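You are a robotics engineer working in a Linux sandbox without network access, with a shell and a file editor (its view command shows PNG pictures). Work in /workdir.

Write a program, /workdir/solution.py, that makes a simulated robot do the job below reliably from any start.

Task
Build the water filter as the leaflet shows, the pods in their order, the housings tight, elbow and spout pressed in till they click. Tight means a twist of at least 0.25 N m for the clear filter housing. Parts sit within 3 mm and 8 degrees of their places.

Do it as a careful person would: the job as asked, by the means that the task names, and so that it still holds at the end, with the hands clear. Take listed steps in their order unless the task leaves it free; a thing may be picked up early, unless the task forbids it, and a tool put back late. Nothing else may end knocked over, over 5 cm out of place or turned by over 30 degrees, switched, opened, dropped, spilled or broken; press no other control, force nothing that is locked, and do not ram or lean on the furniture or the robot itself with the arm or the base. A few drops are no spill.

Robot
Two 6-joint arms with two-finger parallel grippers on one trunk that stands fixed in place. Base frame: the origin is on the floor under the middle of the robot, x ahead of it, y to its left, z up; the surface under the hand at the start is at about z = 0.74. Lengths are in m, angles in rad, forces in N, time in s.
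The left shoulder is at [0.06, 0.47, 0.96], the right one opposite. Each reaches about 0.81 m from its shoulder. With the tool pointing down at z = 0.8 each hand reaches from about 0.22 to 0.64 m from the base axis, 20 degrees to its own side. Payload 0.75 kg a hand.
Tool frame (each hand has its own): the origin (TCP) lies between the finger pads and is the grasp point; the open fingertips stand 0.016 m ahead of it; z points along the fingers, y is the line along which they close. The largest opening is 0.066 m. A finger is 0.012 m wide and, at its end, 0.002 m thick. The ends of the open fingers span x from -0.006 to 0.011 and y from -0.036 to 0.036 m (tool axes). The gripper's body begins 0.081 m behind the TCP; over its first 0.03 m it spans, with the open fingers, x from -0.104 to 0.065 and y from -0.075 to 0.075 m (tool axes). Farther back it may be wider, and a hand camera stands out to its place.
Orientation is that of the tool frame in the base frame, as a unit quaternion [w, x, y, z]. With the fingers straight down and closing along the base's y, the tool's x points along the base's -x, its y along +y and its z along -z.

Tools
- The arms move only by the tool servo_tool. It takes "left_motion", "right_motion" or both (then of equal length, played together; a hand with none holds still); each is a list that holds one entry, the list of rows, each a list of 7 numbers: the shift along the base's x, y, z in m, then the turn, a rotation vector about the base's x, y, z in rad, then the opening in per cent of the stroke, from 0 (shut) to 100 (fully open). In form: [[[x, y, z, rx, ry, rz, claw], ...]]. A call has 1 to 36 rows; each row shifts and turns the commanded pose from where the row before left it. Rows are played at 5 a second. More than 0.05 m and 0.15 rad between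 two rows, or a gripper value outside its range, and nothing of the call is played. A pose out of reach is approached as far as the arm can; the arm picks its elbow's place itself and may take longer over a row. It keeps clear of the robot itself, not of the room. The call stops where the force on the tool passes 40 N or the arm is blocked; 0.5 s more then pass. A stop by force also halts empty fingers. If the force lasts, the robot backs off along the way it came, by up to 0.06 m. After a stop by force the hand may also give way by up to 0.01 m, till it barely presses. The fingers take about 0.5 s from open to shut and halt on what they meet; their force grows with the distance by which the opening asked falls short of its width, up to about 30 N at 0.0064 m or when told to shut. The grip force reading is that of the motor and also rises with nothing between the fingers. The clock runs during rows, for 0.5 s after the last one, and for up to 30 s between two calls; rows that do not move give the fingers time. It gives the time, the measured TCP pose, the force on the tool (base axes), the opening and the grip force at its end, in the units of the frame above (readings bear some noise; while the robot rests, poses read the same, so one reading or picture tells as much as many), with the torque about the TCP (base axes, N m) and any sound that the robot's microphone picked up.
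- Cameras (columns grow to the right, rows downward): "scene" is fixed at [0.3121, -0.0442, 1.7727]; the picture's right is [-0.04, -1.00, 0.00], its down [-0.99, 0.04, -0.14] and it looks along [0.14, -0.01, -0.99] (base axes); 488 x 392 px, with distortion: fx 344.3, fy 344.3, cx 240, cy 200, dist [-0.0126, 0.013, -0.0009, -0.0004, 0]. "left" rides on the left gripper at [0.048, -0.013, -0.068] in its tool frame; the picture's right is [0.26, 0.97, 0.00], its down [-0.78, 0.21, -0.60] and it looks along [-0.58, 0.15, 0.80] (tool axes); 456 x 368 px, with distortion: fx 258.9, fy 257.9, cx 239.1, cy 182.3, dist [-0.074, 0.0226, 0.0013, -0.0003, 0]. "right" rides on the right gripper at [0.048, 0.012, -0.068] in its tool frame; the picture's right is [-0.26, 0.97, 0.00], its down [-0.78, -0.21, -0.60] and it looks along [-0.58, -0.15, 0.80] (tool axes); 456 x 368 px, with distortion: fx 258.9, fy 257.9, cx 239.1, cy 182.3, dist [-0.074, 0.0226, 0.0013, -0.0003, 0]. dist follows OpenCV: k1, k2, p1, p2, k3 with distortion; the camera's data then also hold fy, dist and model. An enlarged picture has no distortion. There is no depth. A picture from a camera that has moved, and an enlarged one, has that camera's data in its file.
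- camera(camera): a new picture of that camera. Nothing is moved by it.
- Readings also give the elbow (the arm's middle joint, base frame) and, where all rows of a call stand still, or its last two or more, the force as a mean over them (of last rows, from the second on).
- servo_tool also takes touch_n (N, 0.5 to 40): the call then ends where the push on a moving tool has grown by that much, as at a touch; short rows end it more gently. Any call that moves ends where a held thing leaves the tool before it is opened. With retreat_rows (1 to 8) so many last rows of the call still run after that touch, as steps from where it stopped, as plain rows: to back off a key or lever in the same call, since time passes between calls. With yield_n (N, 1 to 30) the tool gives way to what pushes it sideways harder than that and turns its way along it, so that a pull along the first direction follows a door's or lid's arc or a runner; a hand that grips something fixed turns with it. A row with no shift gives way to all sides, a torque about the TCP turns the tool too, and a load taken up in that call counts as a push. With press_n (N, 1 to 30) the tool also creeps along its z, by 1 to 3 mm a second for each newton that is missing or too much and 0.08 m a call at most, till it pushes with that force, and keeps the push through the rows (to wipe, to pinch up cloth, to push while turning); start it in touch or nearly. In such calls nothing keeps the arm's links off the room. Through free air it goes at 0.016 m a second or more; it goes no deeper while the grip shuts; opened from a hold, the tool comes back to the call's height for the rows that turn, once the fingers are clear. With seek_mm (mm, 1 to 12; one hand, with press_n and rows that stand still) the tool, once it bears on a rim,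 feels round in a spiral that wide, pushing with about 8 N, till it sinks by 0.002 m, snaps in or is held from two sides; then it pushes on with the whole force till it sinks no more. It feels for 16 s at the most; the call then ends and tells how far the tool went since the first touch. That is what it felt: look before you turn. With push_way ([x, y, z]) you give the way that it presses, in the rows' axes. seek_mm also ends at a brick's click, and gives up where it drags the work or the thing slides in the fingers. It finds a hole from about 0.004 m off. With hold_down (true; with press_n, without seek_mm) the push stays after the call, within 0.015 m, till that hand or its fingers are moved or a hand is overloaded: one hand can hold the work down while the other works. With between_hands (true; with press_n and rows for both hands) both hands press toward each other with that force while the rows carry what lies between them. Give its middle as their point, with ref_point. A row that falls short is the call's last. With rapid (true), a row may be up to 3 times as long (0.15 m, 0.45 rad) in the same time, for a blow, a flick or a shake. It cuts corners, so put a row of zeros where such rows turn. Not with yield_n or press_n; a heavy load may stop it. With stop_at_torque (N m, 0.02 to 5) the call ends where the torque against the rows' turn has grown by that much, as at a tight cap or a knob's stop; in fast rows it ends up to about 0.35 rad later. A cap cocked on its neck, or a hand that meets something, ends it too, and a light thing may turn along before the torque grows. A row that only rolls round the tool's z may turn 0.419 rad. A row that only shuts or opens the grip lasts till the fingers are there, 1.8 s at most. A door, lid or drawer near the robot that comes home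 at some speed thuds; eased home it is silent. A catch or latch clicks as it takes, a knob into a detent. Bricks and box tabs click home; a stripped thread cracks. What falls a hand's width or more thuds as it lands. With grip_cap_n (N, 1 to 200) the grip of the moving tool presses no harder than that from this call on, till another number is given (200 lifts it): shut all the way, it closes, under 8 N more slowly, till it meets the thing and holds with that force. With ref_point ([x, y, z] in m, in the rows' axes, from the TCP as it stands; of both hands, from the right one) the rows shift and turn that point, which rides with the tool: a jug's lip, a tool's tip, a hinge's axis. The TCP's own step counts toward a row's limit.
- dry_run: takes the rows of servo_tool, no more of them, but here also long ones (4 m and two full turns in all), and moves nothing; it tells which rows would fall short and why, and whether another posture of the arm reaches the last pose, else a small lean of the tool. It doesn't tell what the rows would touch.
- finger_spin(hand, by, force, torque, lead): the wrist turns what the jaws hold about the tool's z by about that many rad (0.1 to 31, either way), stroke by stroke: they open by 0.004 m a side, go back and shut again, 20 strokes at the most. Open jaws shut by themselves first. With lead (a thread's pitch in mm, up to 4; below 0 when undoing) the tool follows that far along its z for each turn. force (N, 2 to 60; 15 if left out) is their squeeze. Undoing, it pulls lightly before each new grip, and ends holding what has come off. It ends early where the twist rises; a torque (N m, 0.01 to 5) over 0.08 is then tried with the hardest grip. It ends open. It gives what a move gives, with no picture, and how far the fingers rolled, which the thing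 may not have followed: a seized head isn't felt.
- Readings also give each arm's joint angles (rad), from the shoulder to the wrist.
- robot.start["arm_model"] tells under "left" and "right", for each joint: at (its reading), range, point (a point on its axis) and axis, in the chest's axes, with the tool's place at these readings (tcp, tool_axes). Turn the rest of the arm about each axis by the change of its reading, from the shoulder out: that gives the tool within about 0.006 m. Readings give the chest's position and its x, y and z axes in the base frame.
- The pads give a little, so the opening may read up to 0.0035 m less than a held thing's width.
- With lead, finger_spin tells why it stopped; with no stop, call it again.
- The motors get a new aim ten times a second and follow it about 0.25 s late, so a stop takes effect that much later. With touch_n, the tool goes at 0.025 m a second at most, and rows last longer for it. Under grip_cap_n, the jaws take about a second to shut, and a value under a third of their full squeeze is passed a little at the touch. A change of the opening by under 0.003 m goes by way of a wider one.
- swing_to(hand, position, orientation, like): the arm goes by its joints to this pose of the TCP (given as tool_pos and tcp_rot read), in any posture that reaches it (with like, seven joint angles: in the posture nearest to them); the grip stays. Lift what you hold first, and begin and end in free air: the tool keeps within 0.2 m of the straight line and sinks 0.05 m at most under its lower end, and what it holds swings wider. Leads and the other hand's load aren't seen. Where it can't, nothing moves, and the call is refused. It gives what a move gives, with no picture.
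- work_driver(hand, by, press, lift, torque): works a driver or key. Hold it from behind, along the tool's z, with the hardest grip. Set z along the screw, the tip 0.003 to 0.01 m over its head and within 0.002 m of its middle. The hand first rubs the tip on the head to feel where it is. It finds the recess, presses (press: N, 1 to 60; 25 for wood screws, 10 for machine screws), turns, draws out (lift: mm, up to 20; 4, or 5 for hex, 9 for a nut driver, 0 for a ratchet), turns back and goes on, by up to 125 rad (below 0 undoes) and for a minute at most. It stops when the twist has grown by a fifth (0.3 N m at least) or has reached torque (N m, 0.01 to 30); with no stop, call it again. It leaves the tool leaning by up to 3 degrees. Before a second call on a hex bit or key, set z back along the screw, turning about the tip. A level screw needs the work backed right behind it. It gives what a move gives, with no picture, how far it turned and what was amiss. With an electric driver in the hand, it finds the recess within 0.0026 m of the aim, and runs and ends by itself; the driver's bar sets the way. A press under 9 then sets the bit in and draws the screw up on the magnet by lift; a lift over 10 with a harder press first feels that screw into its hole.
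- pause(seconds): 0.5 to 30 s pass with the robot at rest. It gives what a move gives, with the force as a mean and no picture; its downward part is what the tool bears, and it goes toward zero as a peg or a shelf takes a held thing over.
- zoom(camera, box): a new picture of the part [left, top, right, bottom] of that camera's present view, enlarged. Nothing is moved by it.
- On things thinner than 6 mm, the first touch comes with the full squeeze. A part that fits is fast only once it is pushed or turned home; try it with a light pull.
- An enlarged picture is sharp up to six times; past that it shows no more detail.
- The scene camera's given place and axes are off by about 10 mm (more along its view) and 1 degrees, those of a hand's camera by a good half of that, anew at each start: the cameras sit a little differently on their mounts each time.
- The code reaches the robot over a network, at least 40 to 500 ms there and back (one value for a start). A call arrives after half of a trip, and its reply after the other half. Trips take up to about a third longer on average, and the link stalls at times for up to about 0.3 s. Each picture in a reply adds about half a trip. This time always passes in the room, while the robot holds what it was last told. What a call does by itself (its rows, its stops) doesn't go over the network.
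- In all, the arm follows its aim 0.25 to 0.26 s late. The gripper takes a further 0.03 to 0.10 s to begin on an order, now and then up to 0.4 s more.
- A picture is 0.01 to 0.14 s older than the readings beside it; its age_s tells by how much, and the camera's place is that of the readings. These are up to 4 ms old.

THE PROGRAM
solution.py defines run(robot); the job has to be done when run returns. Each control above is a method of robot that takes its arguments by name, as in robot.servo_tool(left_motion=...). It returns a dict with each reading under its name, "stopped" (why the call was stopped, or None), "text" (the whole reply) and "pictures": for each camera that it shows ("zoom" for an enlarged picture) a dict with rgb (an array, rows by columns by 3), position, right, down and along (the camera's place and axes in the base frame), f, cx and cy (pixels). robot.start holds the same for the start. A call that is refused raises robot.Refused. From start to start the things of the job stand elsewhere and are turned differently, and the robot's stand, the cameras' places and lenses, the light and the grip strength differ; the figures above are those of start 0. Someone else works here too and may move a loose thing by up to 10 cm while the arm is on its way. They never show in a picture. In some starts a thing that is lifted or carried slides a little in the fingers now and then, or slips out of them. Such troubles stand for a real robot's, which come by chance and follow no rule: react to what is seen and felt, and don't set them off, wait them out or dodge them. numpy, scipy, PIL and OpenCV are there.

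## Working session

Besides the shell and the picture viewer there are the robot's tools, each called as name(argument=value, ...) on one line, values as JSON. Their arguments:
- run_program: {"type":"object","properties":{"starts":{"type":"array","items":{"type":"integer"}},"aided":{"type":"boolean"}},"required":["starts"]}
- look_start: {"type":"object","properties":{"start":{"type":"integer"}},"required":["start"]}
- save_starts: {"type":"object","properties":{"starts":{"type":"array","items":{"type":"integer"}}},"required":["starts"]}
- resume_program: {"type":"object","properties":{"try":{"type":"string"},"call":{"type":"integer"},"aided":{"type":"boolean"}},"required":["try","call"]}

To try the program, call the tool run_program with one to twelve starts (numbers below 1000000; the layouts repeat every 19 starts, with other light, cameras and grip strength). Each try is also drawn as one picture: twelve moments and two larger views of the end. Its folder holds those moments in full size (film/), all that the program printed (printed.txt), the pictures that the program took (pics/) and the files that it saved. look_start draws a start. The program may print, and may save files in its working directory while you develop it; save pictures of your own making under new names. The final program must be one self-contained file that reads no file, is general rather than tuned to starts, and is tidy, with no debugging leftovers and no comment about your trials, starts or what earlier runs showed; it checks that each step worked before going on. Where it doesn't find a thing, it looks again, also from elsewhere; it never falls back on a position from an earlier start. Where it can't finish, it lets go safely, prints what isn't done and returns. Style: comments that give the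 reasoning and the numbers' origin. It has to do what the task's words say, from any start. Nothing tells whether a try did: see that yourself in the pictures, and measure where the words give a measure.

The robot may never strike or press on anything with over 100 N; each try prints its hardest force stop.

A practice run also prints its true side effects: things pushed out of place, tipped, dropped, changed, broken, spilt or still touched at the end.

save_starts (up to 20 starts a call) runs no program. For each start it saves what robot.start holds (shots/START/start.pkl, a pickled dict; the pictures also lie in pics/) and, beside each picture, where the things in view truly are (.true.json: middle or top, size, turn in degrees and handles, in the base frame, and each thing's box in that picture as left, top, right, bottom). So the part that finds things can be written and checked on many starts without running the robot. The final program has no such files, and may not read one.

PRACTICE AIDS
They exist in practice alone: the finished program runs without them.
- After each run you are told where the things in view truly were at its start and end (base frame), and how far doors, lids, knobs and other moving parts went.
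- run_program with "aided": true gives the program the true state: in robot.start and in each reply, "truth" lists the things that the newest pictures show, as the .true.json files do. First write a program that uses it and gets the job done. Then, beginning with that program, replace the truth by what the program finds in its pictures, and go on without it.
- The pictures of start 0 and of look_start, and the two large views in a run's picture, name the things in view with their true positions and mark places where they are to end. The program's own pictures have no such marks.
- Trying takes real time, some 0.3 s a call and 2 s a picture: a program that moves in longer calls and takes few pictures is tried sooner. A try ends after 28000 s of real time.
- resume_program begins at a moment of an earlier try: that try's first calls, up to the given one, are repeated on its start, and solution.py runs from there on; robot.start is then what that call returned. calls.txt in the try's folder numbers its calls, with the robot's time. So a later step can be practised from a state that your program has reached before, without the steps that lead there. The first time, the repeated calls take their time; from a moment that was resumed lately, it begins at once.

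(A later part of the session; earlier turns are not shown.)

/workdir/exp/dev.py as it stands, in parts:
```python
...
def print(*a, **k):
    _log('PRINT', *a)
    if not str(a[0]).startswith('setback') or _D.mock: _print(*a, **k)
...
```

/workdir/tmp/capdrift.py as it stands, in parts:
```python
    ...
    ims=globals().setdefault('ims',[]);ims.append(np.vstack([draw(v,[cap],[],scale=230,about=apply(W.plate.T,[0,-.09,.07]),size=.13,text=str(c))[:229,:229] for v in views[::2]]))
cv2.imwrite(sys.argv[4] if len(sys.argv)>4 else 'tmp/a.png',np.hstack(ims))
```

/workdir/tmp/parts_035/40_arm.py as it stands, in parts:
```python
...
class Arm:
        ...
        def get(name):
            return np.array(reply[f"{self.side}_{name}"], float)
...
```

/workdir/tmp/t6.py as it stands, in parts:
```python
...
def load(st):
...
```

View /workdir/runs/035_start95/film.png

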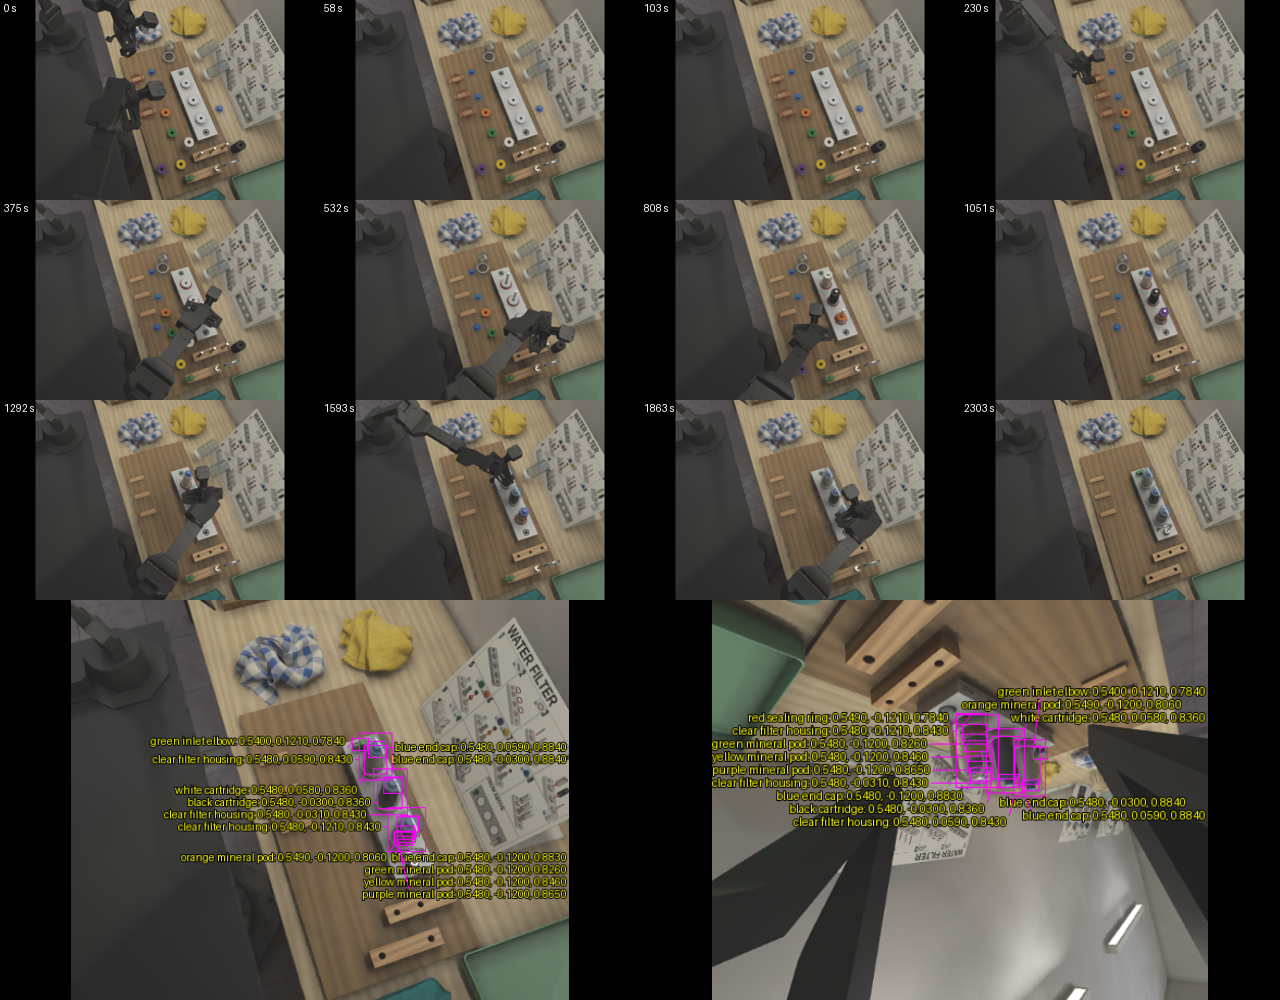

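```bash
cd /workdir && cat > tmp/endv.py <<'E'
import cv2,glob,numpy as np,os,json
tiles=[]
for s in range(90,100):
    fs=sorted(glob.glob(f'runs/035_start{s}/pics/*_zoom.png'),key=lambda f:int(os.path.basename(f).split('_')[0]))
    o=[]
    for f,scene in((fs[-3],1),(fs[-1],0)):
        im=cv2.imread(f);j=json.load(open(f[:-3]+'json'));h,w=im.shape[:2]
        j=j.get('camera',j) if isinstance(j.get('camera'),dict) else j
        r,d=[np.array(next(v for k,v in j.items() if n in k),float) for n in('right','down')]
        u=np.array([1,0,0] if scene else [0,0,1]);a=np.degrees(np.arctan2(r@u,-d@u))
        M=cv2.getRotationMatrix2D((w/2,h/2),a,300/max(h,w));M[:,2]+=np.array([130,150])-[w/2,h/2]
        o.append(cv2.warpAffine(im,M,(260,300),flags=cv2.INTER_AREA))
    t=np.vstack(o);cv2.putText(t,str(s),(4,20),0,.7,(0,255,255),2);tiles.append(t)
cv2.imwrite('tmp/a.png',np.vstack([np.hstack(tiles[:5]),np.hstack(tiles[5:])]))
E
python tmp/endv.py; for s in 95 96; do grep -n swing_to runs/035_start$s/calls.txt | awk -F: '{printf "%s; ",$2}'; echo; done
```

```text
1 2.9 s swing_to; 2 6.2 s swing_to; 743 1416.6 s swing_to; 765 1456.8 s swing_to; 860 1691.5 s swing_to; 989 2005.9 s swing_to; 
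1 2.4 s swing_to; 2 5.3 s swing_to; 738 1227.4 s swing_to; 841 1461.2 s swing_to; 978 1759.7 s swing_to; 1031 1851.7 s swing_to; 
```

View /workdir/tmp/a.png

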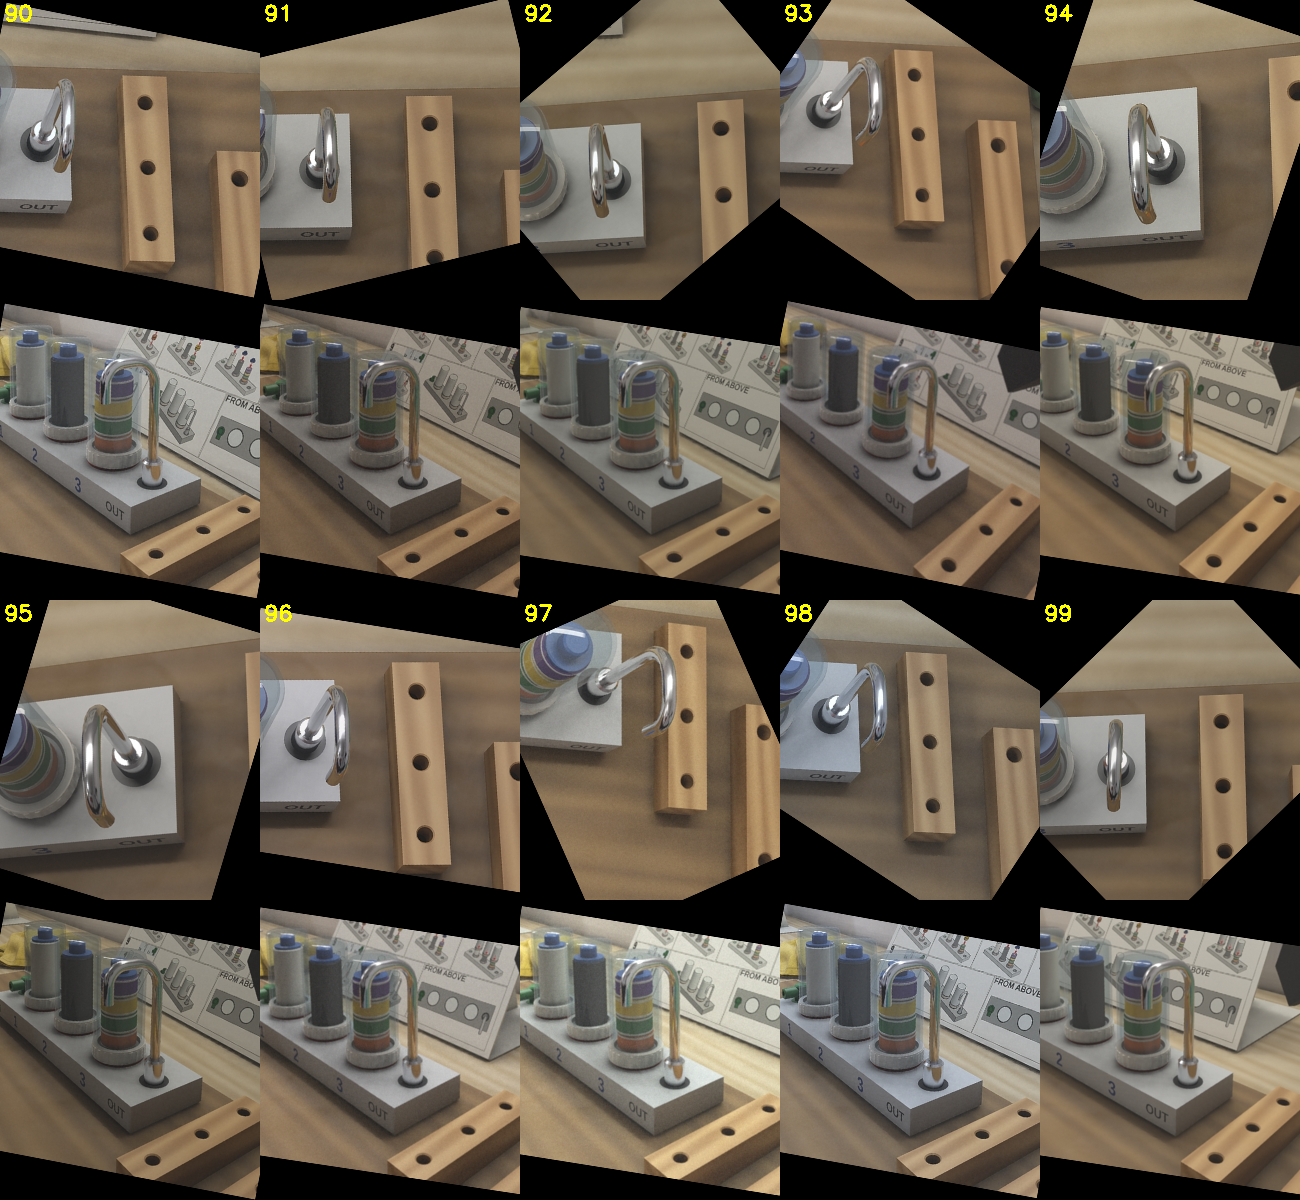

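```bash
cd /workdir && python - <<'E'
import cv2,glob,os,numpy as np
rows=[]
for s,c in((95,765),(96,1031)):
    fs=sorted(glob.glob(f'runs/035_start{s}/pics/*.png'),key=lambda f:int(os.path.basename(f).split('_')[0]))
    calls=[l.split() for l in open(f'runs/035_start{s}/calls.txt') if l[0].isdigit()]
    n=lambda f:int(os.path.basename(f).split('_')[0])
    print(s,len(calls),n(fs[-1]),len(fs),sum(w[-1] in('zoom','camera') for w in calls),[w[-1] for w in calls[c-8:c+4]])
    k=len(fs)-sum(w[-1] in('zoom','camera') for w in calls[c:])
    pick=[fs[k-2],fs[k-1],*fs[k+3:k+7]];print([os.path.basename(f) for f in pick])
    t=[cv2.resize(cv2.imread(f),(380,306)) for f in pick];rows+=[np.hstack(t[:3]),np.hstack(t[3:])]
cv2.imwrite('tmp/a.png',np.vstack(rows))
E
```

```text
95 1139 1201 530 527 ['camera', 'servo_tool', 'servo_tool', 'servo_tool', 'camera', 'servo_tool', 'servo_tool', 'swing_to', 'zoom', 'zoom', 'zoom', 'zoom']
['812_left.png', '816_left.png', '823_zoom.png', '824_zoom.png', '825_zoom.png', '826_zoom.png']
96 1168 1231 546 543 ['camera', 'servo_tool', 'servo_tool', 'servo_tool', 'camera', 'servo_tool', 'servo_tool', 'swing_to', 'zoom', 'zoom', 'zoom', 'zoom']
['1085_left.png', '1089_left.png', '1096_zoom.png', '1097_zoom.png', '1098_zoom.png', '1099_zoom.png']
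```

View /workdir/tmp/a.png

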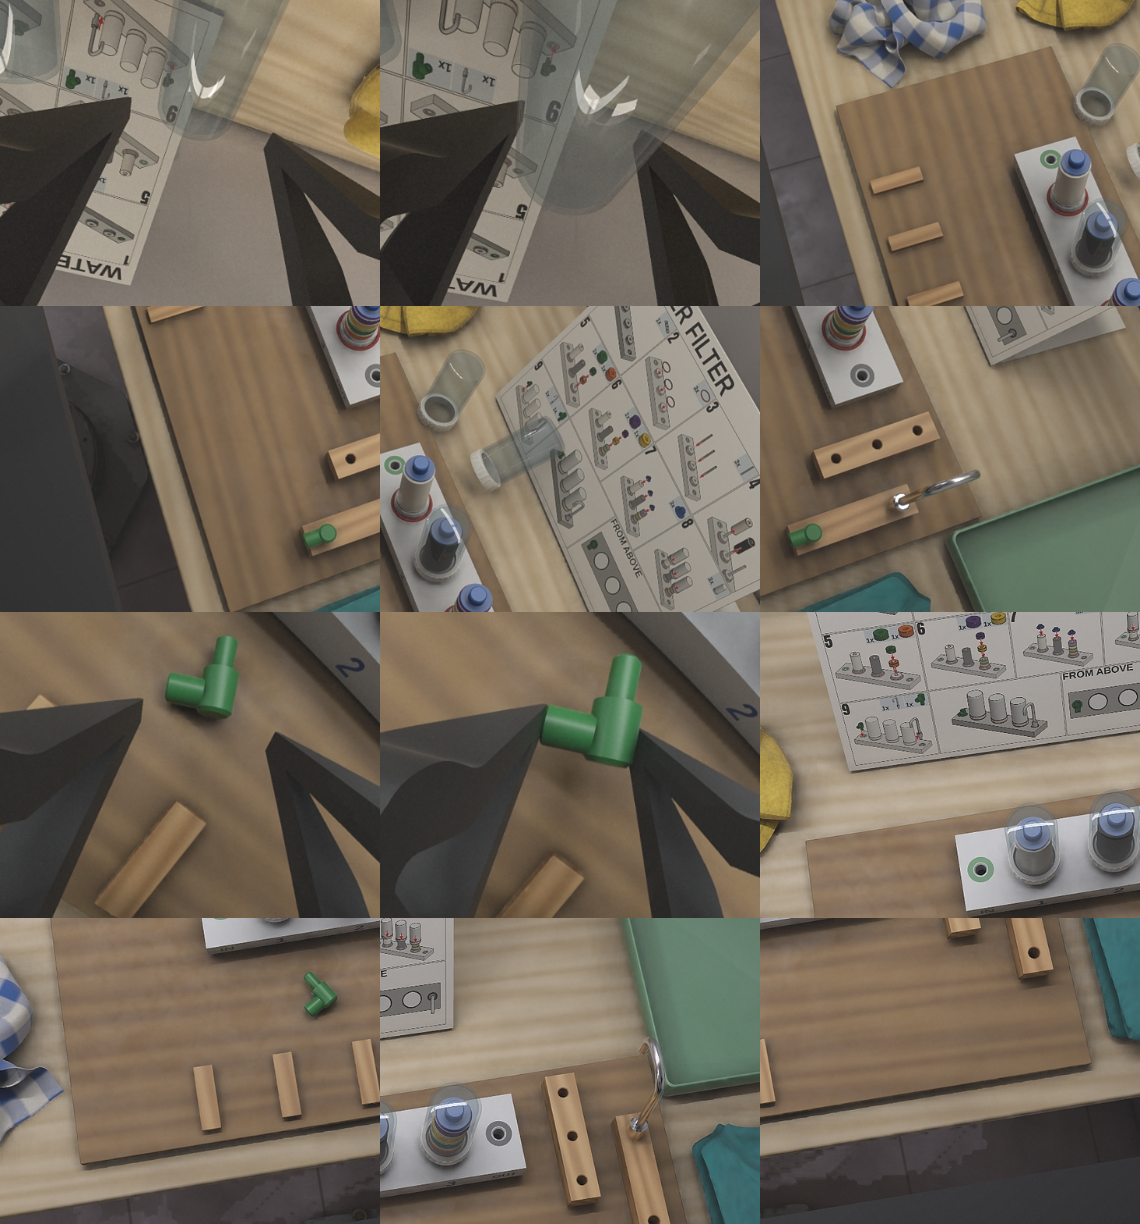

